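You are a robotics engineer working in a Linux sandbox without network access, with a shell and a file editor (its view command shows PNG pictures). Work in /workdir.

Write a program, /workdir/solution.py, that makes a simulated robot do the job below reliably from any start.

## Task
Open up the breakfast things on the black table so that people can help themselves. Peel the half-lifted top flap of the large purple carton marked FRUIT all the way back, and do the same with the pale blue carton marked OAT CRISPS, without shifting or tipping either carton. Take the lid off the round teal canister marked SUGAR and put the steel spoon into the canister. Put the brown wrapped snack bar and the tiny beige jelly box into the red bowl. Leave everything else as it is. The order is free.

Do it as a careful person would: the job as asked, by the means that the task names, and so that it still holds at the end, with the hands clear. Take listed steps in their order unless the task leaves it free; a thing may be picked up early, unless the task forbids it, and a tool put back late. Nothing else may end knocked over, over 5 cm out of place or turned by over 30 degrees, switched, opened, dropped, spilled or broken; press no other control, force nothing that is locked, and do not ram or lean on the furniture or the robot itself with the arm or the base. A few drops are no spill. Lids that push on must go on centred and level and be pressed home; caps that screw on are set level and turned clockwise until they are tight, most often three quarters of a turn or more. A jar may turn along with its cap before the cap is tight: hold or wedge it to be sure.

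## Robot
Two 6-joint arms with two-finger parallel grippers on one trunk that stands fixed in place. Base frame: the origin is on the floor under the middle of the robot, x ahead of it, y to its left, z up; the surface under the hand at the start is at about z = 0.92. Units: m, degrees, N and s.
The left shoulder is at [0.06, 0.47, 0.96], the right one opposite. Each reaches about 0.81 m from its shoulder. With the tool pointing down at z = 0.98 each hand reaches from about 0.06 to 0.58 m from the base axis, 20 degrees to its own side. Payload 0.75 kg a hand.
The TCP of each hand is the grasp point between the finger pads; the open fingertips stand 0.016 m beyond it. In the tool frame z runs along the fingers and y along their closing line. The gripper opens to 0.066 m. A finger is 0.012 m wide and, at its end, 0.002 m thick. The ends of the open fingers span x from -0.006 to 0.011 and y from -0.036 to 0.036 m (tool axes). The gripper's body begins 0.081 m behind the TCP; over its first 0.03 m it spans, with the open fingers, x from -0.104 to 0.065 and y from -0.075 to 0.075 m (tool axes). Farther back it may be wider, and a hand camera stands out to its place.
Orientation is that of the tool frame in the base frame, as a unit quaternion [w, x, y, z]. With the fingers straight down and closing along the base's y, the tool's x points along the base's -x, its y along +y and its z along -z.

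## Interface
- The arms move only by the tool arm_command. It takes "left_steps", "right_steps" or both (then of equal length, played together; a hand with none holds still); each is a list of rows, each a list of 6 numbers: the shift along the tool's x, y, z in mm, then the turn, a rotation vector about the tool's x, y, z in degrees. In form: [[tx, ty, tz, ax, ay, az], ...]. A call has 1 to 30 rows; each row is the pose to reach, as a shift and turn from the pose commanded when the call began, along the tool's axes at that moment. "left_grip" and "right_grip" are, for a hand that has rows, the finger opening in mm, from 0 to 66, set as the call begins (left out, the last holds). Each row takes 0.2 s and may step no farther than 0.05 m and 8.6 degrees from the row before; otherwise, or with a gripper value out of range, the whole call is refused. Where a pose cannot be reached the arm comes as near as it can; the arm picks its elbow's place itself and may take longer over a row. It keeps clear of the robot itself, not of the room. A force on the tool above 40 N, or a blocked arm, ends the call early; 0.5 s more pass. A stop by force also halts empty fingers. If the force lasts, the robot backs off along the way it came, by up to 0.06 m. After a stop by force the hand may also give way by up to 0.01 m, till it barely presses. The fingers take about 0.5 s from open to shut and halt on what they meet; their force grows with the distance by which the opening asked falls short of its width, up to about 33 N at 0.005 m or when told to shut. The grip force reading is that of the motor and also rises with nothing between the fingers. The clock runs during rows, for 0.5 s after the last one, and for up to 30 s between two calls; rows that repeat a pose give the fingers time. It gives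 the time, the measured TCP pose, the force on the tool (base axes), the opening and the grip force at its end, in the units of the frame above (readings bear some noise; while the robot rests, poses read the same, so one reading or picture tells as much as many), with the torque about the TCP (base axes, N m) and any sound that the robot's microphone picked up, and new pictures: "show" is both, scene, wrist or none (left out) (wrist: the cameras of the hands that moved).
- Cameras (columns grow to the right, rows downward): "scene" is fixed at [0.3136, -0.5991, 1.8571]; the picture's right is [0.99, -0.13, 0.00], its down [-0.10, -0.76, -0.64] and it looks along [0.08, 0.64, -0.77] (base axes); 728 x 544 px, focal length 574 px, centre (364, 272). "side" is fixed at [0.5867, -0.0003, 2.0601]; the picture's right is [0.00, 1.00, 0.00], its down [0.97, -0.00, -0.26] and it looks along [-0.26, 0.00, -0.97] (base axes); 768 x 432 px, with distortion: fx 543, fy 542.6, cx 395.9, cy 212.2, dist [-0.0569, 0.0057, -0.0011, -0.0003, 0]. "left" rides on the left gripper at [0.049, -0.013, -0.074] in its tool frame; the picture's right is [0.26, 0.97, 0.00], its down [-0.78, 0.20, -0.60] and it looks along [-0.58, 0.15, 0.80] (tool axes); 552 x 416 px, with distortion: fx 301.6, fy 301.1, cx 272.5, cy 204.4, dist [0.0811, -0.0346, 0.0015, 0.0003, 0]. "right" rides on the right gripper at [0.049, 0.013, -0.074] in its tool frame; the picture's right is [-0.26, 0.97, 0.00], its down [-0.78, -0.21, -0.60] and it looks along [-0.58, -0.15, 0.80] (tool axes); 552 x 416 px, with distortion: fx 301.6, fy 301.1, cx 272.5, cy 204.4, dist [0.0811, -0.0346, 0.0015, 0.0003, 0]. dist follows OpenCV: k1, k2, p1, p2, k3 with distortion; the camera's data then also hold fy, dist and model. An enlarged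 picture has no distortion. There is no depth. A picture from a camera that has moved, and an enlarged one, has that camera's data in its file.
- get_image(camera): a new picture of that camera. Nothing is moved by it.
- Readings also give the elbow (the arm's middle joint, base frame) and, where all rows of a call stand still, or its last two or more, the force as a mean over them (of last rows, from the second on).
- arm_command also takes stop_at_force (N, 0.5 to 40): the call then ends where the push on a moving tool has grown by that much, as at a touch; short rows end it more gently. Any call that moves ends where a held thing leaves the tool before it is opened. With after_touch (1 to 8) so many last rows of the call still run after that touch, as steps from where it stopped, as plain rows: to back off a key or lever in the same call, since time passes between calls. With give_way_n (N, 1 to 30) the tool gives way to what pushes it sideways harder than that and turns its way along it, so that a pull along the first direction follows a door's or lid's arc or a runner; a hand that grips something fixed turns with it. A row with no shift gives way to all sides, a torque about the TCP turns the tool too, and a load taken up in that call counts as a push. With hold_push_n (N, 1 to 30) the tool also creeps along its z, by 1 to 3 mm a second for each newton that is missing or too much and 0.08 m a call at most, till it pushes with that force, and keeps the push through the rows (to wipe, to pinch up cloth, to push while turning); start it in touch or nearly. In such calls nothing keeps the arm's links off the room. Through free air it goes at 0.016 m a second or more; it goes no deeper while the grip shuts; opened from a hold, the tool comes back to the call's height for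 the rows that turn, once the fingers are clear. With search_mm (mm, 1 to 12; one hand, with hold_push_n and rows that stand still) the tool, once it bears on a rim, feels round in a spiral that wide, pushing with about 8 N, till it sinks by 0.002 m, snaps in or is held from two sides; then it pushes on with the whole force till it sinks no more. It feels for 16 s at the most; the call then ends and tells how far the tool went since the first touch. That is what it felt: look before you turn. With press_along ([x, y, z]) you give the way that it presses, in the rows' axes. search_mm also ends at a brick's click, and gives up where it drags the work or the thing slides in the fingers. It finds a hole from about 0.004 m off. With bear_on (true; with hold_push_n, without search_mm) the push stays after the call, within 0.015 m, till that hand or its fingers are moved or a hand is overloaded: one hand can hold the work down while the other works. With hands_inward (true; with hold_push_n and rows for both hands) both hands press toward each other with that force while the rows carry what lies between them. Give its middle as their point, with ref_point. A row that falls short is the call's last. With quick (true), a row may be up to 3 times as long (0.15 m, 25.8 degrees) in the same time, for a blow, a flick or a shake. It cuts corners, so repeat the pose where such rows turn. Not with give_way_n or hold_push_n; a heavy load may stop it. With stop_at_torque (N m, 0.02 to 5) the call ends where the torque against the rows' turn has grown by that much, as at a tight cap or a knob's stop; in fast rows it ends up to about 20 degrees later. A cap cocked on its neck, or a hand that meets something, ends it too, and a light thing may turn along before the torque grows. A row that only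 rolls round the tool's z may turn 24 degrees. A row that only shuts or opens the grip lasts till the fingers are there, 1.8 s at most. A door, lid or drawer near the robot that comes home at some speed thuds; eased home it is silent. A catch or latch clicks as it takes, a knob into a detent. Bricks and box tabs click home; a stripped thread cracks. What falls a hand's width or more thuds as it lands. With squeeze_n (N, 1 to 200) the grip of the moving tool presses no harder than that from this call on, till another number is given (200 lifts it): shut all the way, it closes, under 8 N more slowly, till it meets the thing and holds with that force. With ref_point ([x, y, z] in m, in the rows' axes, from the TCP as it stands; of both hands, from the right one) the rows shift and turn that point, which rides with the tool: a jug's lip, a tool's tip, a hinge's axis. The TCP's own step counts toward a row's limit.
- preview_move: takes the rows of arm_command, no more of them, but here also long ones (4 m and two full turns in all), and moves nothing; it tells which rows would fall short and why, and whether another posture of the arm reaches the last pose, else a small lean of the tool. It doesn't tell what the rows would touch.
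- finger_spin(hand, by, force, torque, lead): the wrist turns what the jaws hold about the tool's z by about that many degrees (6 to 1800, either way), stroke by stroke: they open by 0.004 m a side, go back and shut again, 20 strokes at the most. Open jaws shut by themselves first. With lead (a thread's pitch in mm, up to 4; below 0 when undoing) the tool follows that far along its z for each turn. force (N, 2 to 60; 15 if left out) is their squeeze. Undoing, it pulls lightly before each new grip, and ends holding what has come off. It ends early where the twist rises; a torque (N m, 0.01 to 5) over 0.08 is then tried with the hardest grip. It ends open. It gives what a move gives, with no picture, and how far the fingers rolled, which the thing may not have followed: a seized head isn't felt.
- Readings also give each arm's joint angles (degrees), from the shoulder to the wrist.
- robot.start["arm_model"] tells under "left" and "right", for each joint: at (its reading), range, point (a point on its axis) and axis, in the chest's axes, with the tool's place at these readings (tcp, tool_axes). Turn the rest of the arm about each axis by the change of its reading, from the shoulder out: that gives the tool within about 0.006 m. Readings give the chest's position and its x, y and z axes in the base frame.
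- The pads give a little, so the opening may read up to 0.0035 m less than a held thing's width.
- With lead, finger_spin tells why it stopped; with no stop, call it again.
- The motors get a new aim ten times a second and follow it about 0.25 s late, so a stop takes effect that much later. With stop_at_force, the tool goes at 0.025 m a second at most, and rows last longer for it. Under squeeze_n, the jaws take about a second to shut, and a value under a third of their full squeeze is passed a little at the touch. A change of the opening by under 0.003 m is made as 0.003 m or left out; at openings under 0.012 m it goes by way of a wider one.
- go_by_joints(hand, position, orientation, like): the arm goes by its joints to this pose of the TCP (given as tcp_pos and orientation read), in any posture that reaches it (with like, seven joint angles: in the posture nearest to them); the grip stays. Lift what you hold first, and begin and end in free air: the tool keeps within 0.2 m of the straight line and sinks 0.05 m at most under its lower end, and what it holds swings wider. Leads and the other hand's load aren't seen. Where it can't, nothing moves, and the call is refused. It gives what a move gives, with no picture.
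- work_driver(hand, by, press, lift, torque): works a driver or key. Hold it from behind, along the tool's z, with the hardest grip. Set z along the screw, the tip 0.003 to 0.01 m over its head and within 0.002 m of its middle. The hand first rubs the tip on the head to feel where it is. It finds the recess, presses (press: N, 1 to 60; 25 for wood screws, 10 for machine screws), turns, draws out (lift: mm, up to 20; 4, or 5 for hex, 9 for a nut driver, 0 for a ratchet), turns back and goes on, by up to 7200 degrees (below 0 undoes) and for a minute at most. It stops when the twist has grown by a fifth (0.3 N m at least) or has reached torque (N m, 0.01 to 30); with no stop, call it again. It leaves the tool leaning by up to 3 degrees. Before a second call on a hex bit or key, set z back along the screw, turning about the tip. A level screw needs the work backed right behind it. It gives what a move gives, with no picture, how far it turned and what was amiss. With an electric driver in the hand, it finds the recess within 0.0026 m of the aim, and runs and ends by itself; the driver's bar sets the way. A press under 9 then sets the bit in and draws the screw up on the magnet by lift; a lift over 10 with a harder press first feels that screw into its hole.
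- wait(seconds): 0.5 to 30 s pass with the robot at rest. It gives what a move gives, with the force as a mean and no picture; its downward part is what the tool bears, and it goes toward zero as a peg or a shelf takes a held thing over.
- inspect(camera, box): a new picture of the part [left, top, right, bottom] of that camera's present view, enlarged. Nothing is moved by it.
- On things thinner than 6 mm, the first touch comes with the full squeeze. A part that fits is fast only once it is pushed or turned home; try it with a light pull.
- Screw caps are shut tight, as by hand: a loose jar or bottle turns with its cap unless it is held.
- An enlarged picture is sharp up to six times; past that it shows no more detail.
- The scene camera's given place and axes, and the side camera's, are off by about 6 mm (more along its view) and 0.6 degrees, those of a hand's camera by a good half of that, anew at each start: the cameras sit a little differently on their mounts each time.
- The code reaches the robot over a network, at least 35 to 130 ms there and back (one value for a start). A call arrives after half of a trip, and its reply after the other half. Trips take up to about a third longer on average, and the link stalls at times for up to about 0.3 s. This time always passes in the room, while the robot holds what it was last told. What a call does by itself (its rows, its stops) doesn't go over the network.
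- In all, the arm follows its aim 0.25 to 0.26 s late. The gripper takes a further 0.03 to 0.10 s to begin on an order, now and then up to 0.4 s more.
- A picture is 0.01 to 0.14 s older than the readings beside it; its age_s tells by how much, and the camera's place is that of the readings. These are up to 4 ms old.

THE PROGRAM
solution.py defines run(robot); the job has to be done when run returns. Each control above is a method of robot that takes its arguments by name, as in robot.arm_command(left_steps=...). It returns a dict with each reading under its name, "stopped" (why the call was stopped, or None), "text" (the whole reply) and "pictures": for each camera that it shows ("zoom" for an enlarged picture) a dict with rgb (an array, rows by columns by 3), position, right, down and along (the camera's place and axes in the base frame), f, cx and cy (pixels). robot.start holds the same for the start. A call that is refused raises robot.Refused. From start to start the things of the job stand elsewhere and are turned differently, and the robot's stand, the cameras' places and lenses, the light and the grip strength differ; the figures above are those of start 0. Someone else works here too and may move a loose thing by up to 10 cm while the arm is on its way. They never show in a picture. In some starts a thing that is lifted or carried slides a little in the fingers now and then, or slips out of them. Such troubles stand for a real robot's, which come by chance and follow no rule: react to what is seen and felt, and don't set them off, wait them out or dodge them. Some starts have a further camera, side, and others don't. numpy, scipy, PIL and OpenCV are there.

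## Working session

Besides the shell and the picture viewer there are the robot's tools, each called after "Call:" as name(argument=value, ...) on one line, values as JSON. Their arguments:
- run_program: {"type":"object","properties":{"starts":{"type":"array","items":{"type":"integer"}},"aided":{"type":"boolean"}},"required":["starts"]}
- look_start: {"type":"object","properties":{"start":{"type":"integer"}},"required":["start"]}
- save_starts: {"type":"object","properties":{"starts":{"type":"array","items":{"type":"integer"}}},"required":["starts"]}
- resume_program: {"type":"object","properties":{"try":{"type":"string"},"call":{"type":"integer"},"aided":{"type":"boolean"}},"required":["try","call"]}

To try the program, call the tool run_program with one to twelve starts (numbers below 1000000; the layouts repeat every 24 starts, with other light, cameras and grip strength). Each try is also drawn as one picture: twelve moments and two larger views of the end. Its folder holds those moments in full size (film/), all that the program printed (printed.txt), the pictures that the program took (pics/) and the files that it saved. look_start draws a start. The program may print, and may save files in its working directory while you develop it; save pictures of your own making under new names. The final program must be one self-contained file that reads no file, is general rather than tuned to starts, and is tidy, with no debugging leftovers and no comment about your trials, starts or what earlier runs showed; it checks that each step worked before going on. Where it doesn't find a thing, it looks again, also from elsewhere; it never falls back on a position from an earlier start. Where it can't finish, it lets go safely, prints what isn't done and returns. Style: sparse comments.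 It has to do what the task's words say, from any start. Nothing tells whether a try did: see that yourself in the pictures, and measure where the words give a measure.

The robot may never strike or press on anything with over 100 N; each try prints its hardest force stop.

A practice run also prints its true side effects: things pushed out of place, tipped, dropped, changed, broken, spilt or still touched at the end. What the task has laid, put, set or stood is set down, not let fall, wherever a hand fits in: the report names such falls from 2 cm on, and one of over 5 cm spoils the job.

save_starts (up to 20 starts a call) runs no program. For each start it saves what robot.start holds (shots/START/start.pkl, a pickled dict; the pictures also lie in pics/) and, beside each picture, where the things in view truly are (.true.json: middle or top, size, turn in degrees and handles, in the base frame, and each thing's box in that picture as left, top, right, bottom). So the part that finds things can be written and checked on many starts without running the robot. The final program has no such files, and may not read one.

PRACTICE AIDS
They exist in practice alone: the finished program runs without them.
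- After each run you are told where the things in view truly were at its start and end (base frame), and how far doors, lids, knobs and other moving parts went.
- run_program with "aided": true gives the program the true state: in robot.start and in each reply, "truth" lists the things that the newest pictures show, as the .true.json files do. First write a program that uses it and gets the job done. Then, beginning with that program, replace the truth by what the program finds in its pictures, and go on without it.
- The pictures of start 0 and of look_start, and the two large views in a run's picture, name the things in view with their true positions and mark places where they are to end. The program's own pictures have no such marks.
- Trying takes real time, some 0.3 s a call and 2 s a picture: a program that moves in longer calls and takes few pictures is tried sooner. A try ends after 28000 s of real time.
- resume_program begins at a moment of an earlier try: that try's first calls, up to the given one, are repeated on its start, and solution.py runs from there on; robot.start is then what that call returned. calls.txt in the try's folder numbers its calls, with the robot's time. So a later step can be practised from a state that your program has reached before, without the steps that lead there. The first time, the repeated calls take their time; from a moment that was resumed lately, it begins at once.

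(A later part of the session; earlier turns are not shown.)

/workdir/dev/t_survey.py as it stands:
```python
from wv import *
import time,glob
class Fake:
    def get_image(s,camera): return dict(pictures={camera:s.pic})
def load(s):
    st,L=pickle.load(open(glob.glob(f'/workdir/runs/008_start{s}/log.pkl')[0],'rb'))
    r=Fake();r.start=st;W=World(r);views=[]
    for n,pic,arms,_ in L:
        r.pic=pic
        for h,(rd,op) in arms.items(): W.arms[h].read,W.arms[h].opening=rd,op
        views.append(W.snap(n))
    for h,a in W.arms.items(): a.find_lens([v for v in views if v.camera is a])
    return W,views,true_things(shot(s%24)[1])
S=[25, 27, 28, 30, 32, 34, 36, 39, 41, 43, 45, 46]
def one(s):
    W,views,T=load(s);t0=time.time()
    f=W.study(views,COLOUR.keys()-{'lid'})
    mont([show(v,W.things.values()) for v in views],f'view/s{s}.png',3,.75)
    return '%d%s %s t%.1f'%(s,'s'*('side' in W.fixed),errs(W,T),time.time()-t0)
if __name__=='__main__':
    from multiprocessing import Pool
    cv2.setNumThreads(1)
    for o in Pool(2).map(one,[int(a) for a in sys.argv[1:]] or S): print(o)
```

```bash
cd /workdir && cat src/d_find.py src/e_kinematics.py src/f_arm.py
```

```text
class Search:
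    """Fits the silhouette of one thing to the colours in some views, leaving out their hidden pixels."""

    def __init__(self, thing, views, hidden, within=9.0):
        self.thing, self.views, self.hidden, self.within = thing, views, hidden, within
        self.colour = COLOUR[thing.name]
        self.weights = [{colour: view.evidence(colour) * ~mask for _, colour, _ in thing.patches()}
                        for view, mask in zip(views, hidden)]
        self.turns = thing.name in ('bar', 'jelly', 'spoon')

    def at(self, x):
        return replace(self.thing, pos=np.array([x[0], x[1], self.thing.pos[2]]), yaw=x[2] if self.turns else self.thing.yaw)

    def allowed(self, pos, margin=0.0):
        return in_work_area(pos, margin) & (norm(pos[..., :2] - self.thing.pos[:2]) < self.within + margin)

    def score(self, x):
        thing = self.at(x)
        return sum(weight * view.total(weights[colour], points) * view.pixel_size(thing.pos) ** 1.5
                   for points, colour, weight in thing.patches() for view, weights in zip(self.views, self.weights))

    def refine(self, pos, yaw, levels=4):
        n = 3 if self.turns else 2
        return climb(self.score, [pos[0], pos[1], yaw][:n], [0.008, 0.008, 0.12][:n], levels)

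    def marks(self, thing):
        """For each view: how well the thing fills its silhouette without spilling over, and its share and pixels in sight."""
        patches = [(points, weight) for points, colour, weight in thing.patches() if colour == self.colour]
        marks = np.zeros((len(self.views), 3))
        for mark, view, weights, hidden in zip(marks, self.views, self.weights, self.hidden):
            inside, core, wider = np.zeros((3, *view.shape), bool)
            area = 0
            for points, weight in patches:
                inside = inside | view.region(points) if weight > 0 else inside & ~view.region(points)
                core |= view.region(points, 0.005)
                wider |= view.region(points, 0.014)
                area += np.sign(weight) * cv2.contourArea(view.hull(points)) / 256
            seen, rim = inside & ~hidden, wider & ~core & ~hidden
            if seen.sum() > 40 and rim.sum() > 10:
                fill = np.clip(weights[self.colour][seen] * 0.8 + 0.4, 0, 1).mean()
                spill = np.clip(weights[self.colour][rim] * 1.4 - 0.4, 0, 1).mean()
                mark[:] = fill - spill, min(1, seen.sum() / max(area, 1)), seen.sum()
        return marks

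    def judge(self, x):
        thing = self.at(x)
        quality, share, _ = self.marks(thing).T
        weight = share ** 2 / [view.pixel_size(thing.pos) for view in self.views]
        return replace(thing, quality=quality @ weight / max(weight.sum(), 1e-9), seen=share.max())

    def blob_seeds(self, view, weight):
        mask = cv2.morphologyEx(np.uint8(weight > 0.9), cv2.MORPH_OPEN, np.ones((2, 2)))
        _, _, stats, middles = cv2.connectedComponentsWithStats(cv2.morphologyEx(mask, cv2.MORPH_CLOSE, np.ones((5, 5))))
        height = (TABLE + self.thing.outline()[:, 2].max()) / 2
        found = []
        for k in 1 + np.argsort(-stats[1:, cv2.CC_STAT_AREA])[:30]:
            pos = view.on_plane(middles[k], height)
            if stats[k, cv2.CC_STAT_AREA] * view.pixel_size(pos) ** 2 > 2.5e-4 and self.allowed(pos, 0.05):
                found.append(pos)
        return [(pos, yaw * DEG) for pos in found[:5] for yaw in ((0, 60, 120) if self.turns else (0,))]

    def spoon_seeds(self, cell=0.002):
        """Matched filter on the table plane: contrast along the spoon and none beside it."""
        plane = table_grid(cell, 0.1) + UP * 0.008
        flat = sum(view.sample(weights[self.colour], view.project(plane)) * (view.depth(plane) > 0.02)
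                   for view, weights in zip(self.views, self.weights))
        found = []
        for yaw in np.arange(0, 360, 6) * DEG:
            kernel = np.zeros((121, 121), np.float32)
            for points, _, weight in replace(self.thing, pos=np.zeros(3), yaw=yaw).patches():
                hull = cv2.convexHull(np.int32((points[:, 1::-1] / cell + 60) * 16))
                kernel += weight * cv2.fillConvexPoly(np.zeros(kernel.shape, np.uint8), hull, 1, shift=4)
            gap = ndimage.distance_transform_edt(kernel == 0)
            beside = (gap > 2) & (gap < 7)
            response = cv2.filter2D(flat, -1, kernel / kernel.sum() - beside / np.float32(beside.sum()))
            response[~self.allowed(plane)] = -9
            k = np.unravel_index(response.argmax(), response.shape)
            found.append((response[k], plane[k], yaw))
        return [seed[1:] for seed in sorted(found, key=lambda seed: -seed[0])[:8]]

    def nearby(self):
        return self.judge(self.refine(self.thing.pos, self.thing.yaw)[0])

    def anywhere(self):
        if self.thing.name == 'spoon':
            seeds = self.spoon_seeds()
        else:
            seeds = [seed for view, weights in zip(self.views, self.weights) for seed in self.blob_seeds(view, weights[self.colour])]
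        seeds = sorted(seeds, key=lambda seed: -self.score([*seed[0][:2], seed[1]]))[:24]
        distinct = []
        for x, _ in sorted((self.refine(*seed, 2) for seed in seeds), key=lambda fit: -fit[1]):
            if self.allowed(x) and all(norm(x[:2] - other[:2]) > 0.03 for other in distinct):
                distinct.append(x)
        fits = [self.judge(self.refine(x, x[-1])[0]) for x in distinct[:4]]
        return max(fits, key=merit, default=replace(self.thing, quality=0, seen=0))


def merit(fit):
    return fit.quality * min(1, fit.seen / 0.7) ** 0.5


# ---------------------------------------------------------------- the arms

UPPER_ARM, FOREARM, HAND = 0.3059, 0.300, 0.1998
JOINT_RANGE = np.array([[-170, -85, 22, -160, 14, -168], [170, 77, 150, 160, 121, 168]]) * DEG
WIDE, TIP_X, TIP_Z = 0.066, 0.0032, 0.016


def pointing(azimuth, pitch, roll=0.0):
    """Tool axes that point along an azimuth and below the level by a pitch."""
    return rot(2, azimuth) @ rot(1, np.pi / 2 + pitch) @ rot(2, roll)


def poses_between(start, end, steps):
    spin = turn_vector(end[1] @ start[1].T)
    return [(start[0] + share * (end[0] - start[0]), turn(share * spin) @ start[1]) for share in np.linspace(0, 1, steps + 1)]


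def forward(shoulder, q):
    """TCP, tool axes, elbow and wrist at these joint angles."""
    upper, fore = rot(2, q[0]) @ rot(1, q[1]), rot(2, q[0]) @ rot(1, q[1] + q[2])
    axes = fore @ rot(2, q[3]) @ rot(1, q[4]) @ rot(2, q[5])
    elbow = shoulder + UPPER_ARM * upper[:, 2]
    wrist = elbow + FOREARM * fore[:, 2]
    return wrist + HAND * axes[:, 2], axes, elbow, wrist


def inverse(shoulder, pos, axes):
    v = pos - HAND * axes[:, 2] - shoulder
    bend = np.arccos(np.clip((v @ v - UPPER_ARM ** 2 - FOREARM ** 2) / (2 * UPPER_ARM * FOREARM), -1, 1))
    waist = np.arctan2(v[1], v[0])
    lean = np.arctan2(norm(v[:2]), v[2]) - np.arctan2(FOREARM * np.sin(bend), UPPER_ARM + FOREARM * np.cos(bend))
    m = (rot(2, waist) @ rot(1, lean + bend)).T @ axes
    return np.array([waist, lean, bend, np.arctan2(m[1, 2], m[0, 2]), np.arccos(np.clip(m[2, 2], -1, 1)),
                     np.arctan2(m[2, 1], -m[2, 0])])


def finger(opening, side, depths=np.arange(7) * 0.012):
    """Points along the four long edges of one finger, in the tool frame, by their depth behind its tip."""
    return np.array([[TIP_X + sign * (0.0048 + flare * d), side * (opening / 2 + y + splay * d), TIP_Z - d]
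                     for d in depths for sign in (-1, 1) for flare, y, splay in ((0.348, 0, 0.094), (0.21, 0.0027, 0.41))])


def hand_balls(opening):
    """The gripper as rows of x, y, z and radius in the tool frame."""
    fingers = np.vstack([finger(opening, -1), finger(opening, 1)])
    body = [[0, y, -0.085, 0.026] for y in (-0.055, -0.028, 0, 0.028, 0.055)]
    body += [[0.053, y, -0.084, 0.018] for y in (-0.015, 0.015)]
    body += [[0.035, 0, -0.105, 0.022], [-0.008, 0, -0.118, 0.035], [-0.05, 0, -0.125, 0.02],
             [-0.088, 0, -0.118, 0.034], [0, 0, -0.16, 0.032], [0, 0, -0.2, 0.038]]
    return np.vstack([np.c_[fingers, np.zeros(len(fingers))], body])


class Setback(Exception):
    """A step did not go as planned and has to be begun again."""


class Impasse(Setback):
    """A step cannot be done as things stand."""


class FixedCamera:
    spread = np.r_[[0.6 * DEG] * 3, [0.008] * 3]
    drift = np.zeros(6)

    def __init__(self, name):
        self.name, self.error = name, np.zeros(6)

    def reading(self, view):
        return view.origin, view.axes

    def place(self, reading, error):
        return reading[0] + error[3:], reading[1] @ turn(error[:3]).T


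class Arm:
    """An arm with its camera. Its error is six joint offsets, a shift of the hand, and a turn and a shift of the lens."""
    spread = np.r_[np.array([1, 0.5, 0.5, 3, 2, 2.5]) * DEG, 0.003, 0.004, 0.003, [0.35 * DEG] * 3, [0.0008] * 3]
    drift = np.r_[np.array([0.05, 0.05, 0.07, 0.1, 0.1, 0.1]) * DEG, [0.0004] * 3, np.zeros(6)]

    def __init__(self, robot, name, things):
        start = robot.start
        self.robot, self.name, self.things = robot, name, things
        self.shoulder = np.add(start['chest position'], start['arm_model'][name]['point'][1])
        self.side = np.sign(self.shoulder[1])
        self.error, self.load = np.zeros(15), None
        self.note(start)
        self.home, self.aim, self.bias = self.read, self.read, np.zeros(6)
        pos, axes = forward(self.shoulder, self.read)[:2]
        view = View(start['pictures'][name])
        self.lens, self.lens_axes = (view.origin - pos) @ axes, view.axes @ axes
        view.origin, view.axes = self.lens, self.lens_axes
        for side in (-1, 1):
            view.hidden |= view.region(finger(WIDE, side), 0.003)
        self.window = view

    def note(self, reply):
        w, *xyz = reply[f'{self.name}_orientation']
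        self.read = inverse(self.shoulder, np.array(reply[f'{self.name}_tcp_pos']), Rotation.from_quat([*xyz, w]).as_matrix())
        self.opening, self.squeeze = reply[f'{self.name}_opening'], reply[f'{self.name}_grasp_force']

    def base(self, error=None):
        error = self.error if error is None else error
        return error[6:9] + forward(self.shoulder, self.home)[0] - forward(0, self.home + error[:6])[0]

    @property
    def joints(self):
        return self.read + self.error[:6]

    @property
    def pose(self):
        return forward(self.base(), self.joints)[:2]

    def reading(self, view):
        axes = view.axes.T @ self.lens_axes
        return inverse(self.shoulder, view.origin - axes @ self.lens, axes)

    def place(self, reading, error):
        pos, axes = forward(self.base(error), reading + error[:6])[:2]
        axes = axes @ turn(error[9:12])
        return pos + axes @ (self.lens + error[12:]), self.lens_axes @ axes.T

    def find_lens(self, views):
        """Find where the camera sits on the hand from the edges of the open fingers."""
        view, tone = self.window, np.mean([each.tone for each in views], axis=0)
        lines = []
        for side in (-1, 1):
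            corners = finger(WIDE, side, (0, 0.032, 0.045))
            lines += [np.linspace(corners[a], corners[b], 14)[1:-1] for a, b in ((8, 0), (0, 2), (3, 7))]
        points = np.vstack(lines)
        along = np.repeat([np.subtract(*view.project(line[[0, -1]])) for line in lines], 12, axis=0)
        across = along[:, ::-1] * [1, -1] / norm(along)[:, None]
        for step, blur in ((0.0015, 2.5), (0.0002, 0.7)):
            soft = cv2.GaussianBlur(tone, (0, 0), blur)
            shifts = self.error[12:] + step * np.array(list(product(range(-7, 8), repeat=3)))
            pixels = view.project(points - shifts[:, None])
            slope = norm(view.sample(soft, pixels + across * (blur + 0.5)) - view.sample(soft, pixels - across * (blur + 0.5)))
            self.error[12:] = shifts[np.sqrt(slope).mean(1).argmax()]

    def balls(self, q, hand=None, base=None):
        """Centres and radii of balls that fill the arm, its hand and its load."""
        hand = self.hand() if hand is None else hand
        base = self.base() if base is None else base
        pos, axes, elbow, wrist = forward(base, q)
        share = np.arange(1, 9)[:, None] / 8
        links = np.vstack([base + share * (elbow - base), elbow + share * (wrist - elbow)])
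        return np.vstack([hand[:, :3] @ axes.T + pos, links]), np.r_[hand[:, 3], np.full(len(links), 0.04)]

    def hand(self):
        load = [] if self.load is None else [np.c_[self.load, np.zeros(len(self.load))]]
        return np.vstack([hand_balls(self.opening), *load])

    def solve(self, pos, axes):
        """Joint angles for this pose, or None if it is out of reach."""
        q = inverse(self.base(), pos, axes)
        read = q - self.error[:6]
        return q if ((read > JOINT_RANGE[0]) & (read < JOINT_RANGE[1])).all() else None

    def clearance(self, path, hand=None, touch=()):
        """The least gap along a path of joint angles. Fingers and load may touch the things named, or the table."""
        if any(q is None for q in path):
            return -1.0
        hand, base = self.hand() if hand is None else hand, self.base()
        points, radii = (np.concatenate(part) for part in zip(*(self.balls(q, hand, base) for q in path)))
        near = points[:, 2] < TABLE + 0.36
        points, radii = points[near], radii[near]
        x, y, z = points.T
        gaps = {name: thing.gap(points) for name, thing in self.things.items()}
        gaps.update(table=np.where(x > 0.2, z - TABLE, 1), clutter=np.maximum(y - WORK_AREA[0, 1], z - TABLE - 0.17))
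        return min((gap - radii)[(radii > 0) | (name not in touch)].min(initial=0.08) for name, gap in gaps.items())

    def room(self, poses, hand=None, touch=()):
        return self.clearance([self.solve(*pose) for pose in poses], hand, touch)

    def sight(self, pos, axes, points, skip):
        """The share of the points that the camera would see from this pose, past the open fingers and the things."""
        local = (points - pos) @ axes
        seen = (self.window.sample(self.window.hidden, self.window.project(local), 1)[0] < 0.5) & (self.window.depth(local) > 0.05)
        rays = np.linspace(points, pos + axes @ self.lens, 16)[1:].reshape(-1, 3)
        for name, thing in self.things.items():
            if name not in skip:
                seen &= (thing.gap(rays) > 0.004).reshape(15, -1).all(0)
        return seen.mean()

    def vantage(self, points, choices, skip=(), ranges=(0.22, 0.29, 0.36)):
        """The posture with the best view of the points, among choices of tool axes that are given with a cost."""
        middle, options = (points.min(0) + points.max(0)) / 2, []
        for (cost, axes), distance, slant in product(choices, ranges, (0.25, 0.45)):
            pos = middle - axes @ (self.lens + distance * np.array([-slant, 0.1 * self.side, 1]) / np.hypot(1, slant))
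            q = self.solve(pos, axes)
            if q is not None:
                options.append((cost + distance + 0.03 * norm(q - self.joints), (pos, axes)))
        pose, _ = cheapest(options, lambda pose: 2 - 2 * self.sight(*pose, points, skip) if self.room([pose]) > 0.03 else np.inf)
        if pose is None:
            raise Setback(f'no place to look from for the {self.name} arm')
        return self.solve(*pose)

    def bearing(self, point):
        return np.arctan2(*(point - self.shoulder)[1::-1])

    def lag(self, way):
        """How far the command must lead each joint to turn it this way. The shoulder's friction grows with its load."""
        pos, _, elbow, wrist = forward(0, self.read)
        lever = norm((0.36 * elbow + 0.43 * wrist + 0.21 * pos)[:2])
        return self.bias + (0.17 - np.array([0.3, 0.4 + 5 * lever, 1.05, 0.35, 0.4, 0.3]) * (way < 0)) * DEG

    def play(self, path, rest=1, grip=None, **options):
        """One call through these joint angles, after rows that take up the joints' play. Returns why it was stopped."""
        start, way = self.read, path[-1] - self.joints
        lead = np.clip(self.aim - start, self.lag(-1) - 0.4 * DEG, self.lag(1) + 0.4 * DEG)
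        lead = np.where(abs(way) > 0.25 * DEG, self.lag(way), lead)
        aims = [*np.linspace(self.aim, start + lead, int(abs(start + lead - self.aim).max() / (1.5 * DEG) + 1.6))[1:],
                *(q - self.error[:6] + lead for q in path)]
        pos0, axes0 = forward(0, self.aim)[:2]
        rows = [np.r_[(pos - pos0) @ axes0 * 1000, turn_vector(axes0.T @ axes) / DEG].tolist()
                for pos, axes, *_ in (forward(0, aim) for aim in aims)]
        options[f'{self.name}_steps'] = rows + rows[-1:] * rest
        if grip is not None:
            options[f'{self.name}_grip'] = float(np.clip(grip, 0, WIDE) * 1000)
        reply = self.robot.arm_command(**options)
        self.note(reply)
        if reply['stopped'] or 'commanded pose' in reply['text']:
            self.aim = self.read
        else:
            self.aim, moved = aims[-1], self.read - start
            self.bias += 0.35 * np.clip(self.aim - self.read - self.lag(moved), -DEG, DEG) * (abs(moved) > 0.3 * DEG)
        return reply['stopped']

    def move(self, path, **options):
        stopped = self.play(path, **options)
        if stopped:
            raise Setback(f'the {self.name} arm {stopped}')

    def sweep(self, between, stride, **options):
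        """Follow between(share), which leads from the present joint angles to the goal, in rows of a safe length."""
        for _ in range(8):
            way = between()
            poses = [forward(0, way(share)) for share in np.linspace(0, 1, 25)]
            rows = int(24 * max(max(norm(a[0] - b[0]) / stride, norm(turn_vector(a[1].T @ b[1])) / (6.8 * DEG))
                                for a, b in zip(poses, poses[1:]))) + 1
            self.move([way(k / rows) for k in range(1, min(rows, 17) + 1)], **options)
            if rows <= 17:
                return

    def swing(self, goal, **options):
        def between():
            start = self.joints
            return lambda share: start + share * (goal - start)
        self.sweep(between, 0.045 if self.load is None else 0.03, **options)

    def line(self, goal, goal_axes=None, stride=0.025, **options):
        goal_axes = self.pose[1] if goal_axes is None else goal_axes

        def between():
            (pos, axes), base = self.pose, self.base()
            spin = turn_vector(goal_axes @ axes.T)
            return lambda share: inverse(base, pos + share * (goal - pos), turn(share * spin) @ axes)
        self.sweep(between, stride, **options)

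    def glide(self, start, end, step, lag=1.0):
        """Go from pose to pose in short calls, which make up for the joints' lag. Returns the way left if held back."""
        length = norm(end[0] - start[0])
        along = (end[0] - start[0]) / max(length, 1e-9)
        for pose in poses_between(start, end, int(length / step) + 1)[1:]:
            before = self.pose[0]
            self.line(*pose, stride=step * 0.6)
            if (pose[0] - self.pose[0]) @ along > lag and (self.pose[0] - before) @ along < 0.0012:
                return norm(end[0] - self.pose[0])
        return 0.0

    def settle(self, pose, within):
        target = pose[0]
        for _ in range(3):
            if norm(self.pose[0] - pose[0]) > within:
                self.line(target, pose[1])
                target = target + (pose[0] - self.pose[0]) * 0.6

    def sink(self, height):
        """Go on down to this height of the TCP, unless the fingers land on something first."""
        for step in (0.001, 0.003, 0.003):
            pos = self.pose[0]
            if pos[2] < height + 0.001:
                return
            self.line(np.r_[pos[:2], height - step])
            if step > 0.001 and self.pose[0][2] > pos[2] - 0.0005:
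                return

    def nod(self, drop):
        """Lower the fingers by the wrist alone, which has the least play."""
        pos, axes = self.pose
        side = np.cross(UP, axes[:, 2])
        nodded = turn(side / norm(side) ** 2 * drop / HAND) @ axes
        self.move([inverse(self.base(), pos + HAND * (nodded - axes)[:, 2], nodded)])

    def grip(self, opening, force=200):
        """Set the fingers. A thing that shifts between them may end the call, so it is repeated."""
        for _ in range(3):
            if not self.play([self.joints], rest=4, grip=opening, squeeze_n=force):
                return

    def pinch(self, start, least, force):
        """Shut the fingers on a soft thing step by step, until they press with about this force."""
        opening = start
        while opening > least:
            self.grip(opening)
            if self.squeeze > force * 0.7:
                return
            if self.squeeze < force * 0.15:
                opening -= 0.0031
            else:
                step = (force - self.squeeze) / 2000
                self.grip(opening + 0.0035)
                opening -= step

    def withdraw(self):
        pos, axes = self.pose
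        moves = [(UP - axes[:, 2]) * 0.036, UP * 0.01 - axes[:, 2] * 0.055, UP * 0.06, UP * 0.03]
        ways = [poses_between((pos, axes), (pos + move, axes), 3)[1:] for move in moves]
        gaps = [self.room(way) + self.room(way[-1:]) for way in ways]
        if self.room([(pos, axes)]) < 0.03 and max(gaps) > -1:
            self.line(*ways[np.argmax(gaps)][-1], stride=0.012)

    def raised(self, q):
        """Some postures above this one."""
        pos, axes = forward(self.base(), q)[:2]
        lifts = [(0, 0.06), (0, 0.13), (0.06, 0.06), (0.07, 0.16), (0.14, 0.12), (0.14, 0.24)]
        back = (self.shoulder - pos) * [1, 1, 0] / norm((self.shoulder - pos)[:2])
        found = [self.solve(pos + back * away + UP * rise, axes) for away, rise in lifts]
        return [each for each in found if each is not None]

    def route(self, goal):
        """The postures on the shortest way to the goal that keeps clear of the things."""
        start, hand = self.joints, self.hand()
        high = [(start + goal) / 2 * [1, 0, 0, 0, 1, 1] + [0, lean, bend, 0, 0, 0] for lean, bend in ((-0.3, 1.2), (-0.1, 0.8))]
        routes = [[start, *first, *middle, *last, goal] for first in [[]] + [[q] for q in self.raised(start)]
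                  for middle in [[]] + [[q] for q in high] for last in [[]] + [[q] for q in self.raised(goal)]]
        routes.sort(key=lambda route: sum(0.1 + norm(step * [3, 3, 2, 1, 1, 0.5]) for step in np.diff(route, axis=0)))
        needs = [min(0.035, self.clearance([q], hand) - 0.003) for q in (start, goal)]
        legs = {}

        def spare(a, b):
            key = a.tobytes() + b.tobytes()
            if key not in legs:
                need = min(needs[0] if a is start else 0.035, needs[1] if b is goal else 0.035)
                legs[key] = self.clearance(np.linspace(a, b, int(norm(b - a) / 0.06) + 3), hand) - need
            return legs[key]

        for slack in (0, 0.015):
            for route in routes:
                if all(spare(a, b) > -slack for a, b in zip(route, route[1:])):
                    return route[1:]
        raise Setback(f'no clear way for the {self.name} arm')

    def travel(self, goal, **options):
        if goal is None:
            raise Setback(f'a pose is out of reach of the {self.name} arm')
        for q in self.route(goal):
            self.swing(q, **options)
```

```bash
cd /workdir && cat src/g_world.py; cat dev/flapsim.py; cat dev/flaplog.py; cat dev/rec.py dev/e9.py dev/dry.py
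```

```text
# ---------------------------------------------------------------- what is where

LANDMARKS = ('bowl', 'canister', 'fruit')
GOOD_FIT = {'bowl': 0.55, 'canister': 0.5, 'fruit': 0.35, 'oat': 0.4, 'lid': 0.5, 'bar': 0.35, 'jelly': 0.55, 'spoon': 0.55}
VESSELS = {'bar': ('bowl', 0.028, 0.045), 'jelly': ('bowl', 0.016, 0.055), 'lid': ('canister', LID_SEAT, 0.035)}


class World:
    """Estimates the places of the things and the errors of all cameras together, as one Kalman filter."""

    def __init__(self, robot):
        self.robot, self.things, self.aligned, self.pushed = robot, {}, set(), set()
        self.arms = {name: Arm(robot, name, self.things) for name in ('left', 'right')}
        self.fixed = [name for name in robot.start['pictures'] if name in ('scene', 'side')]
        self.cameras = {**self.arms, **{name: FixedCamera(name) for name in self.fixed}}
        self.models = {name: Thing(name, UP * TABLE, size=SIZES.get(name, ())) for name in COLOUR}
        spreads = {**{name: camera.spread for name, camera in self.cameras.items()}, **{name: np.ones(4) for name in COLOUR}}
        self.cov = np.diag(np.concatenate(list(spreads.values())) ** 2)
        ends = np.cumsum([len(spread) for spread in spreads.values()])
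        self.pending = np.zeros(len(self.cov))
        self.index = {name: np.arange(end - len(spread), end) for (name, spread), end in zip(spreads.items(), ends)}

    def put(self, thing, spread=0.03):
        """Enter a thing at a new and still uncertain place."""
        k = self.index[thing.name]
        self.things[thing.name] = thing
        self.cov[k], self.cov[:, k], self.pending[k] = 0, 0, 0
        self.cov[k, k] = np.array([spread, spread, 0.03 if thing.name in CARTONS else 0.3, 0.03]) ** 2

    def snap(self, name):
        camera = self.cameras[name]
        view = View(self.robot.get_image(camera=name)['pictures'][name])
        view.camera, view.reading = camera, camera.reading(view)
        view.origin, view.axes = camera.place(view.reading, camera.error)
        for arm in self.arms.values():
            if arm is camera:
                view.opening, view.load = arm.opening, arm.load
            else:
                centres, radii = arm.balls(arm.joints)
                view.hide_balls(centres, radii + 0.012)
        return view

    def prepare(self, view):
        camera = view.camera
        view.origin, view.axes = camera.place(view.reading, camera.error)
        if camera.name in self.arms:
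            pos, axes = forward(camera.base(), view.reading + camera.error[:6])[:2]
            load = [] if view.load is None else [(view.load, 0.008)]
            for points, grow in [(finger(view.opening, side), 0.0015) for side in (-1, 1)] + load:
                view.hidden |= view.region(points @ axes.T + pos, grow)
        view.classify()

    def hidden(self, view, thing, everything=False):
        """The pixels of a view in which other things stand before this one, or anywhere."""
        foot = np.array([[*view.origin[:2], TABLE + 0.01]])
        before = [other for name, other in self.things.items() if name not in (thing.name, thing.inside)
                  and (everything or other.inside == thing.name or other.gap(foot) < thing.gap(foot))]
        return np.any([view.hidden] + [view.silhouette(other, 0.004) for other in before], axis=0)

    def search(self, thing, views, everything=False, within=9.0):
        return Search(thing, views, [self.hidden(view, thing, everything) for view in views], within)

    def align(self, views):
        """First bearings for cameras that may still be some degrees off."""
        sightings = []
        for name in LANDMARKS:
            model = self.things.get(name, self.models[name])
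            fits = [(view, Search(model, [view], [view.hidden]).anywhere()) for view in views]
            fits = [(view, fit) for view, fit in fits if merit(fit) > GOOD_FIT[name] and fit.seen > 0.45]
            if fits:
                middle = np.median([fit.pos for _, fit in fits], axis=0)
                if name not in self.things:
                    self.put(min((fit for _, fit in fits), key=lambda fit: norm(fit.pos - middle)))
                sightings += [(view, fit) for view, fit in fits if norm(fit.pos - self.things[name].pos) < 0.08]
        self.adjust(views, sightings)
        self.aligned |= {view.camera.name for view, _ in sightings}

    def locate(self, name, views):
        """Whether the views show the thing, at its last place or at a new one."""
        known, need = self.things.get(name), GOOD_FIT[name]
        if not known:
            return self.discover(self.models[name], views)
        search = self.search(known, views)
        shown = [quality for quality, share, pixels in search.marks(known) if share > 0.2 or pixels > 1000]
        if not shown:
            return False
        still, fit = search.judge([*known.pos[:2], known.yaw]), search.nearby()
        if fit.quality > max(need, still.quality + 0.15) and fit.seen > 0.45:
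            self.put(fit)
            return True
        return still.quality > need or self.discover(known, views, 0.16) or max(shown) > need + 0.1

    def discover(self, last, views, within=9.0):
        """Look for a thing at a new place: on the table, or else in or on the vessel that can take it."""
        name = last.name
        homes = [(replace(last, pos=np.r_[last.pos[:2], TABLE], inside=''), within)]
        vessel, height, play = VESSELS.get(name, ('', 0, 0))
        if vessel in self.things:
            homes.append((replace(last, pos=self.things[vessel].pos + UP * height, inside=vessel), play))
        sizes = [SIZES[name], tuple(np.take(SIZES[name], [0, 2, 1]))] if name == 'jelly' else [last.size]
        for model, radius in homes:
            fits = [self.search(replace(model, size=size), views, True, radius).anywhere() if name not in LANDMARKS
                    else Search(model, views, [view.hidden for view in views], radius).anywhere() for size in sizes]
            fit = max(fits, key=lambda fit: merit(fit) + 0.08 * (fit.size == sizes[0]))
            core = (fit.outline() + fit.outline().mean(0)) / 2
            free = fit.inside or all(other.gap(core).min() > -0.006 for other in self.things.values() if other.name != name)
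            if merit(fit) > GOOD_FIT[name] + 0.05 and fit.seen > 0.45 and free:
                self.put(fit)
                return True
        return False

    def lose(self, thing):
        """Forget where a thing is, apart from a hint."""
        self.things.pop(thing.name, None)
        self.models[thing.name] = replace(thing, pos=np.r_[thing.pos[:2], TABLE], inside='')

    def find_flap(self, name, views):
        """Set a flap to the angle at which it covers the most bare card."""
        carton, k = self.things[name], self.index[name][3]
        cards = [np.where(view.masks['beige'] | view.masks['brown'], 1, -1) * view.pixel_size(carton.pos) ** 1.5
                 * ~(self.hidden(view, carton) | view.region(carton.world(block(*carton.size)))) for view in views]
        self.things[name] = max((replace(carton, flap=angle) for angle in np.arange(10, 173, 2) * DEG), key=lambda each: sum(
            view.total(card, each.world(each.shells()[1])) for view, card in zip(views, cards)))
        self.cov[k], self.cov[:, k], self.cov[k, k] = 0, 0, 0.1 ** 2

    def study(self, views, names):
        """Update the estimate from these views; returns the names of the things that they show."""
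        for view in views:
            self.prepare(view)
            k = self.index[view.camera.name]
            self.cov[k, k] += view.camera.drift ** 2
        if any(view.camera.name not in self.aligned for view in views):
            self.align(views)
        found = [name for name in COLOUR if name in names and self.locate(name, views)]
        for name in found:
            k = self.index[name]
            self.cov[k, k] += np.array([0.001, 0.001, 0.005, 0]) ** 2
            if name in self.pushed:
                self.cov[k, k] += np.array([0.008, 0.002, 0.02, 0]) ** 2
                self.find_flap(name, views)
                self.pushed.remove(name)
        sightings = []
        for name, thing in self.things.items():
            if name in found or name in LANDMARKS + CARTONS:
                sightings += [(view, thing) for view, (quality, share, pixels) in zip(views, self.search(thing, views).marks(thing))
                              if (share > 0.15 or pixels > 1000) and quality > (0.2 if name in found else GOOD_FIT[name])]
        self.cov, self.pending = self.adjust(views, sightings), 0 * self.pending
        return found

    def adjust(self, views, sightings):
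        """Move cameras and things until the outlines lie on the edges in the views. Returns the new covariance."""
        prior = np.linalg.inv(self.cov)
        masks = [self.hidden(view, thing) for view, thing in sightings]
        for turn_number, reach in enumerate((10, 10, 7, 5, 3, 2, 2)):
            normal, pull = prior.copy(), -prior @ self.pending
            for (view, first), hidden in zip(sightings, masks):
                k = np.r_[self.index[view.camera.name], self.index[first.name]]
                slopes, misses = self.edge_terms(view, first if turn_number == 0 else None, first.name, hidden, reach)
                normal[np.ix_(k, k)] += slopes.T @ slopes
                pull[k] += slopes.T @ misses
            step = np.linalg.solve(normal, pull)
            self.pending += step
            for name, camera in self.cameras.items():
                camera.error = camera.error + step[self.index[name]]
            for name, thing in self.things.items():
                self.things[name] = thing.shifted(step[self.index[name]])
        for view in views:
            view.origin, view.axes = view.camera.place(view.reading, view.camera.error)
        return np.linalg.inv(normal)

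    def edge_terms(self, view, guess, name, hidden, reach):
        """Weighted distances from one outline to its edges, and their slopes over the camera's and the thing's values."""
        camera, thing = view.camera, self.things[name]
        view.origin, view.axes = camera.place(view.reading, camera.error)
        guess = guess or thing
        mix, normals = view.contour(guess, hidden)
        if len(mix) < 8:
            return np.zeros((0, len(camera.error) + 4)), np.zeros(0)
        eye, moved = guess.local(view.origin), copy(view)

        def across(change, base=thing):
            moved.origin, moved.axes = camera.place(view.reading, camera.error + change[:-4])
            each = base.shifted(change[-4:])
            return (moved.project(mix @ each.world(np.vstack(each.shells() + each.details(eye)))) * normals).sum(1)

        steps = np.eye(len(camera.error) + 4) * 1e-5
        corners = guess.world(np.vstack(guess.shells() + guess.details(eye)))
        offsets, found = view.edges(view.project(mix @ corners), normals, reach)
        now = across(0 * steps[0])
        slopes = np.transpose([across(step) - now for step in steps]) / 1e-5
        misses = across(0 * steps[0], guess) + offsets - now
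        noise = np.hypot(0.6, 0.0007 / view.pixel_size(thing.pos)) * max(1, len(mix) / 25) ** 0.5
        weight = found / noise / np.hypot(1, offsets / (reach / 3.5))
        return slopes * weight[:, None], misses * weight

    def streak(self, view):
        """The share of the canister's mouth in which something stands out from its dark inside."""
        mouth = view.region(self.things['canister'].world(SHAPES['rim'] * [0.8, 0.8, 1])) & ~view.hidden
        return (view.contrast()[mouth] > 1.5).sum() / max(mouth.sum(), 500)

    def clutter(self, views, radius, cell=0.002):
        """Points on the table's plane, and the share of a disc around each that does not look like bare table."""
        plane = table_grid(cell, 0.15)
        total, weights = 0.2, 1
        for view in views:
            pixels = view.project(plane)
            hidden = np.any([view.hidden] + [view.silhouette(thing, 0.004) for thing in self.things.values()], axis=0)
            shown = ndimage.binary_erosion((view.sample(hidden, pixels, 1) < 0.1) & (view.depth(plane) > 0.02), iterations=4)
            colour = np.log(view.sample(view.balanced, pixels) + 0.05)
            light = ndimage.grey_opening(colour.mean(2), 11)
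            tint = norm(cv2.blur(colour - colour.mean(2, keepdims=True), (7, 7)))
            rough = ndimage.gaussian_gradient_magnitude(light, 1.5) / cell
            odd = np.clip(np.max([tint / 0.03 - 1.3, rough / 40 - 0.2, light / 0.2 - 3], axis=0), 0, 1)
            weight = shown * 0.02 / view.pixel_size(plane.mean((0, 1)))
            total, weights = total + weight * odd, weights + weight
        disc = cv2.getStructuringElement(cv2.MORPH_ELLIPSE, (2 * int(radius / cell) + 1,) * 2)
        return plane[::5, ::5].reshape(-1, 3), cv2.filter2D(total / weights, -1, disc / disc.sum())[::5, ::5].ravel()
import sys;sys.path.insert(0,'/workdir/dev')
from wv import *
TAB,BEND=.0135,105*DEG
def polygon(axes,side):
    P=(finger(WIDE,-side,(0,.03,.06))@axes.T)[:,[0,2]]
    return P[cv2.convexHull(np.float32(P*1000),returnPoints=False)[:,0]]   # ccw
def u(a): return np.array([-np.cos(a),np.sin(a)])
def contact(P,w,th):
    """deepest contact: (depth, point, normal on the flap, kind)"""
    edge=w*u(th)+TAB*u(th-BEND);n=np.array([np.sin(th),np.cos(th)]);best=(-1,None,None,'')
    S=np.roll(P,-1,0)-P;N=np.c_[S[:,1],-S[:,0]]/norm(S)[:,None]
    for pt,kind in((edge,'tab'),(w*u(th),'top')):
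        D=((pt-P)*N).sum(1);k=D.argmax()
        if -D[k]>best[0]: best=(-D[k],pt,N[k],kind)
    r=P@u(th);h=P@n;ok=(r>0)&(r<w)&(h<.006)
    if ok.any():
        k=np.where(ok,h,-9).argmax()
        if h[k]>best[0]: best=(h[k],P[k],n,'tip')
    return best
def sim(path,polys,w,H,mu,th=40*DEG,step=.0004):
    """rows per waypoint: flap angle, forward and backward tipping moment over the hinge's torque, kind of contact"""
    out=[]
    for a,b,P in zip(path,path[1:],polys[1:]):
        m=int(norm(b-a)/step)+1;fw=[];bw=[];kinds=''
        for i in range(1,m+1):
            Q=P+a+(b-a)*i/m;t0=th
            for _ in range(30):
                d,pt,n,kind=contact(Q,w,th)
                if d<2e-6: break
                arm=pt[1]*n[0]-pt[0]*n[1];last=pt,n,kind
                if arm<.004: return out+[(th/DEG,99,99,'lock')]
                th+=max(d/arm,1e-5)
            if th>t0:
                pt,n,kind=last;t=np.array([n[1],-n[0]]);slip=((b-a)/m-(th-t0)*np.array([pt[1],-pt[0]]))@t
                f=n+mu*np.tanh(slip/step*8)*t;arm=pt[1]*f[0]-pt[0]*f[1]
                if arm<.002: fw.append(0);bw.append(30)
                else: f=f/arm;fw.append(1+f[0]*H);bw.append(-1-f[0]*H+f[1]*w)
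                kinds=kind
        out.append((th/DEG,np.median(fw) if fw else 0,np.median(bw) if bw else 0,kinds))
    return out
if __name__=='__main__':
    mu=float(sys.argv[2])
    for run,k,side,rows in pickle.load(open(sys.argv[1],'rb')):
        if k!=sys.argv[3]: continue
        rows=rows[:-3];w,_,H=SIZES[k];path=[r[0][[0,2]]+[.0005,0] for r in rows];polys=[polygon(r[1],side) for r in rows]
        o=sim(path,polys,w,H,mu);z=rows[5][1][:,2]
        print(run,'az%.0f p%.0f'%(np.arctan2(z[1],z[0])/DEG,-np.arcsin(z[2])/DEG),' '.join('%.0f%+.0f%s%s%s'%(r[2],a-r[2],kd[1:2],('F%.1f'%f if f>b else 'B%.0f'%b),'[%+.0f]'%(1000*(r[3]-p[3])) if abs(r[3]-p[3])>.0015 else '') for (a,f,b,kd),r,p in zip(o,rows[1:],rows) if kd and r[2]<125))
"""believed poses during flap pushes (new EKF) -> dev/flaplog.pkl"""
from chain import *
def one(d):
    out=[];L=calls(d)
    for J,n,views,names,found,truth,cpu in chain(d):
        if len(names)!=1 or names[0] not in CARTONS or not found: continue
        k=names[0];arm=views[0].camera;c=J.things[k];rows=[];keep=arm.read
        for m,kw,r in L[n:]:
            if m!='arm_command': break
            T=[t for t in r['truth'] if t['name']==TN[k]+' flap'][0];arm.note(r);pos,axes=arm.pose
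            rows.append((c.local(pos)-np.multiply(c.size,[.5,0,1]),rot(2,-c.yaw)@axes,T['now'],T['pivot'][0],T['pivot'][2]))
        arm.read=keep
        if len(rows)>20 and rows[0][2]<45: out.append((d[5:],k,arm.side,rows))
    return out
from multiprocessing import Pool
pickle.dump(sum(Pool(2).map(one,sorted(glob.glob('runs/%s_start*'%sys.argv[1])),1),[]),open(sys.argv[2],'wb'))
import pickle,time,copy as _cp
class Rec:
    """dev wrapper: logs calls, truth, and World state before each study"""
    def __init__(s,robot):
        s._r=robot;s.start=robot.start;s.Refused=robot.Refused;s.f=open('dev.txt','w');s.truth={};s.n=0;s.take(robot.start)
    def take(s,r):
        for t in r.get('truth') or []: s.truth[t['name']]=t
    def say(s,*a): print(*a,file=s.f,flush=True)
    def __getattr__(s,m):
        def call(**kw):
            r=getattr(s._r,m)(**kw);s.n+=1;s.take(r);s.last=r
            with open('calls.pkl','ab') as f: pickle.dump((m,kw,{k:v for k,v in r.items() if k not in('pictures',)}),f)
            if m=='get_image': s.pic=r['pictures'][kw['camera']];s.say('#%d pic %s'%(s.n,kw['camera']))
            elif m=='arm_command':
                h='left' if 'left_steps' in kw else 'right'
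                s.say('#%d t%.0f %s rows%d end%s grip%s -> tcp%s F%s op%.4f gf%.0f %s %s'%(s.n,r['time_s'],h[0],len(kw[h+'_steps']),np.round(kw[h+'_steps'][-1],1).tolist(),kw.get(h+'_grip'),np.round(r[h+'_tcp_pos'],4).tolist(),np.round(r[h+'_force']).tolist(),r[h+'_opening'],r[h+'_grasp_force'],r['stopped'] or '',[l for l in r['text'].split('\n') if 'sound' in l or 'heard' in l] or ''))
            return r
        return call
TN={'fruit':'pastry box flap','oat':'oat cereal box flap','canister':'canister','bowl':'bowl','bar':'snack bar','jelly':'jelly box','spoon':'spoon','lid':'lid'}
def _err(R,W,names):
    out=[]
    for n in names:
        t=W.things.get(n);T=R.truth.get(TN[n])
        if t is None or T is None: out.append(n+'?');continue
        if n in CARTONS:
            c=np.array(T['pivot'])-[t.size[0]/2,0,0];out.append('%s %d,%d/%.0f fl%.0f(%.0f) piv%s'%(n,*np.round((t.pos-c)[:2]*1000),t.yaw/DEG,t.flap/DEG,T['now'],T['pivot']))
        else: out.append('%s %d,%d/%.0f'%(n,*np.round((t.pos[:2]-T['centre'][:2])*1000),wrap(t.yaw/DEG-T['yaw'],360 if n=='spoon' else 180) if t.size else 0))
    return ' | '.join(out)
def _hook():
    snap0,study0,sb0=World.snap,World.study,Setback.__init__
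    def snap(W,name):
        v=snap0(W,name);v.raw=(name,{**W.robot.pic},{h:(a.read,a.opening,a.load) for h,a in W.arms.items()});return v
    def study(W,views,names,*a,**k):
        R=W.robot
        state=dict(things={n:vars(t) for n,t in W.things.items()},cov=W.cov,pending=W.pending,aligned=W.aligned,err={n:c.error for n,c in W.cameras.items()},lens={n:c.error[12:] for n,c in W.arms.items()})
        pickle.dump((state,[v.raw for v in views],list(names),R.truth),open('study_%03d.pkl'%R.n,'wb'))
        t0=time.process_time();f=study0(W,views,names,*a,**k)
        R.say('  study%d %s found %s :: %s cpu%.1f'%(R.n,list(names),f,_err(R,W,[n for n in COLOUR if n in names]),time.process_time()-t0));return f
    World.snap,World.study=snap,study
_hook()
def dev(robot):
    R=Rec(robot);pickle.dump(robot.start,open('start.pkl','wb'));return R
def run(robot):
    Job(dev(robot)).run()
"""kinematic stand-in: python3 dev/dry.py LAYOUT... runs solution.py with perception stubbed by the truth"""
import sys,os,runpy,tempfile,time,types;sys.path.insert(0,'/workdir/dev')
import numpy as np
from data import shot
from scipy.spatial.transform import Rotation
class Dry:
    class Refused(Exception): pass
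    def __init__(s,st,G):
        s.start=st;s.G=G;s.r={k:v for k,v in st.items()};s.n=0;s.pinching=0;s.rows=0;s.pics=0;s.width=lambda h,g:g if g else .02
    def get_image(s,camera): s.pics+=1;return dict(pictures={camera:s.start['pictures'][camera]})
    def arm_command(s,**kw):
        s.n+=1;r=dict(s.r,stopped=None,text='')
        for h in('left','right'):
            if h+'_steps' not in kw: continue
            rows=np.array(kw[h+'_steps']);assert 1<=len(rows)<=30,len(rows);s.rows+=len(rows)
            P=np.vstack([[0,0,0],rows[:,:3]]);Q=Rotation.from_rotvec(np.vstack([[0,0,0],rows[:,3:]]),degrees=True)
            assert np.linalg.norm(np.diff(P,axis=0),axis=1).max()<=50 and np.degrees((Q[:-1].inv()*Q[1:]).magnitude()).max()<=8.6,'row too long'
            w,*v=r[h+'_orientation'];R=Rotation.from_quat([*v,w]);r[h+'_tcp_pos']=r[h+'_tcp_pos']+R.apply(P[-1])/1000
            q=(R*Q[-1]).as_quat();r[h+'_orientation']=[q[3],*q[:3]]
            if h+'_grip' in kw: r[h+'_opening']=s.width(h,kw[h+'_grip']/1000);r[h+'_grasp_force']=5*(kw[h+'_grip']<26 or (kw[h+'_grip']<52 and s.pinching))
        s.r=r;return r
def load(s,path='/workdir/solution.py'):
    m=types.ModuleType('sol_');sys.modules['sol_']=m;exec(compile(open(path).read(),path,'exec'),m.__dict__);G=m.__dict__
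    import wv
    st,th=shot(s);T={n:G['Thing'](**vars(t)) for n,t in wv.true_things(th).items()}
    def study(W,views,names,*a,**k):
        for n in names:
            if n not in W.things and n in T: W.put(T[n])
        return [n for n in names if n in W.things]
    G['World'].study=study;G['World'].streak=lambda *a:1;G['Arm'].find_lens=lambda *a:None
    def clutter(W,views,radius):
        P=G['table_grid'](.01,.15).reshape(-1,3);b=th['camera power brick']['centre']
        return P,1.*((P[:,0]<b[0]-.335+radius)|(P[:,1]>b[1]+.085-radius)|((P[:,0]>b[0]-.07-radius)&(P[:,1]>b[1]-.03-radius)))
    G['World'].clutter=clutter
    R=Dry(st,G);p0=G['Arm'].pinch
    def pinch(*a): R.pinching=1;p0(*a);R.pinching=0
    G['Arm'].pinch=pinch;G['Arm'].lag=lambda a,way:np.zeros(6)
    return G,R,T
def one(s):
    import io,contextlib,traceback
    G,R,T=load(s);t0=time.time();f=io.StringIO()
    with contextlib.redirect_stdout(f):
        try: G['run'](R)
        except Exception: print(traceback.format_exc()[-700:])
    return 'L%d calls %d rows %d pics %d t%.0f %s'%(s,R.n,R.rows,R.pics,time.time()-t0,f.getvalue().strip())
if __name__=='__main__':
    os.chdir(tempfile.mkdtemp())
    from multiprocessing import Pool
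    for o in Pool(2).imap(one,[int(a) for a in sys.argv[1:]] or range(24)): print(o,flush=True)
```

```bash
cd /workdir && which gcc cc g++ clang; python3 -c "import numba" 2>&1; cat dev/wv.py | head -40; cat dev/t_plan.py | head -40; cat dev/build.py; cat dev/ed.py
```

```text
Traceback (most recent call last):
  File "<string>", line 1, in <module>
    import numba
ModuleNotFoundError: No module named 'numba'
import sys,pickle; sys.path.insert(0,'dev')
from sol import *
from data import *
from mont import mont
np.set_printoptions(precision=2,suppress=True,linewidth=160)
TN={'fruit':'pastry box','oat':'oat cereal box','canister':'canister','bowl':'bowl','bar':'snack bar','jelly':'jelly box','spoon':'spoon'}
def true_things(th):
    out={}
    for n,tn in TN.items():
        if tn not in th: continue
        T=th[tn];yaw=T['yaw']*DEG if n in('bar','jelly','spoon') else 0
        out[n]=Thing(n,np.array([*T['centre'][:2],TABLE]),yaw,SIZES.get(n,()))
    return out
def log(s,run='007'):
    L=pickle.load(open(f'/workdir/runs/{run}_start{s}/log.pkl','rb'));th=shot(s%24)[1]
    return L[0][1],L[1:],true_things(th)
def rpose(r,h):
    w,*v=r[h+'_orientation'];return np.array(r[h+'_tcp_pos']),Rotation.from_quat([*v,w]).as_matrix()
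def show(v,things):
    im=np.uint8(v.rgb).copy();im[v.hidden]=im[v.hidden]//2+np.uint8([0,0,60])
    for t in things:
        for p in t.shells()+t.details(t.local(v.origin)):
            if v.depth(t.world(p)).min()>.02: cv2.polylines(im,[v.hull(t.world(p))],True,(0,255,0),1,shift=4)
    return im
def errs(W,T):
    out=[]
    for n,t in W.things.items():
        if n in T:
            dy=wrap((t.yaw-T[n].yaw)/DEG,360 if n=='spoon' else 180) if n not in('bowl','canister') else 0
            out.append('%s %d,%d/%d'%(n[:3],*np.round((t.pos-T[n].pos)[:2]*1000),round(dy)))
    return ' | '.join(out)
from t_survey import *
st=shot(0)[0]
def desc(ax): z=ax[:,2];return 'az%d p%d'%(np.arctan2(z[1],z[0])/DEG,np.round(-np.arcsin(z[2])/DEG))
def one(s):
    r=Fake();r.start=st;J=Job(r);J.things.update(true_things(shot(s)[1]));out=str(s);Th=J.things;L,R=J.arms.values()
    for a,n in ((L,'fruit'),(R,'oat')):
        try:
            sty=flap_style(a,Th[n]);P=flap_poses(a,Th[n],sty);Th[n].flap=FLAP_OPEN
            if 'f' in sys.argv[1]: out+=' |%s y%d az%d p%d g%d'%(n[:3],sty[0]*1000,sty[1]/DEG,sty[2],1000*a.room(P,None,(n,)))
        except Setback as e: out+=' |'+str(e)
    for a,n in ((L,'spoon'),(R,'bar'),(R,'jelly')):
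        t0=time.time();Th['canister'].covered=False;t=Th[n]
        rests,touch=(rests_in_canister(Th['canister']),('canister',)) if n=='spoon' else (rests_in_bowl(t,Th['bowl'],Th['bar'] if n=='jelly' else None),('bowl','bar'))
        try:
            h=best_hold(a,t,rests,touch);P=h.poses(t);g=a.room(P,hand_balls(h.opening),('table',n));del Th[n]
            Q,c=best_rest(a,t,h,rests,touch);ax=Q[1][1]@h.squared.T
            if n=='bar': Th[n]=replace(t,pos=Q[1][0]-ax@h.point,yaw=np.arctan2(ax[1,0],ax[0,0]))
            if n[0] in sys.argv[1]: out+=' |%s %s r%d sk%d w%d g%d > %s r%d g%d t%.0f'%(n[:3],desc(P[1][1]),a.solve(*P[1])[5]/DEG,norm(turn_vector(h.axes@h.squared.T))/DEG,h.width*1000,g*1000,desc(Q[1][1]),a.solve(*Q[1])[5]/DEG,1000*a.room(Q,hand_balls(h.width+.01),touch[1:]),time.time()-t0)
        except Setback as e: out+=' |'+str(e)
    return out
if __name__=='__main__':
    from multiprocessing import Pool
    for o in Pool(2).map(one,[int(a) for a in sys.argv[2:]] or range(24)): print(o)
import glob,sys
src=''.join(open(f).read() for f in sorted(glob.glob('/workdir/src/*.py')))
open('/workdir/dev/sol.py','w').write(src)
if len(sys.argv)>1:
    open('/workdir/solution.py','w').write(src+''.join('\n'+open(f).read() for f in sys.argv[1:] if f!='final'))
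def sub(f,a,b,n=1):
    f='/workdir/src/'+f+'.py';s=open(f).read();assert a in s,(f,a[:60]);open(f,'w').write(s.replace(a,b,n))
def between(f,a,b,new):
    f='/workdir/src/'+f+'.py';s=open(f).read();i=s.index(a);j=s.index(b,i) if b else len(s);open(f,'w').write(s[:i]+new+s[j:])which: no gcc in (/usr/local/sbin:/usr/local/bin:/usr/sbin:/usr/bin:/sbin:/bin)
which: no cc in (/usr/local/sbin:/usr/local/bin:/usr/sbin:/usr/bin:/sbin:/bin)
which: no g++ in (/usr/local/sbin:/usr/local/bin:/usr/sbin:/usr/bin:/sbin:/bin)
which: no clang in (/usr/local/sbin:/usr/local/bin:/usr/sbin:/usr/bin:/sbin:/bin)
```

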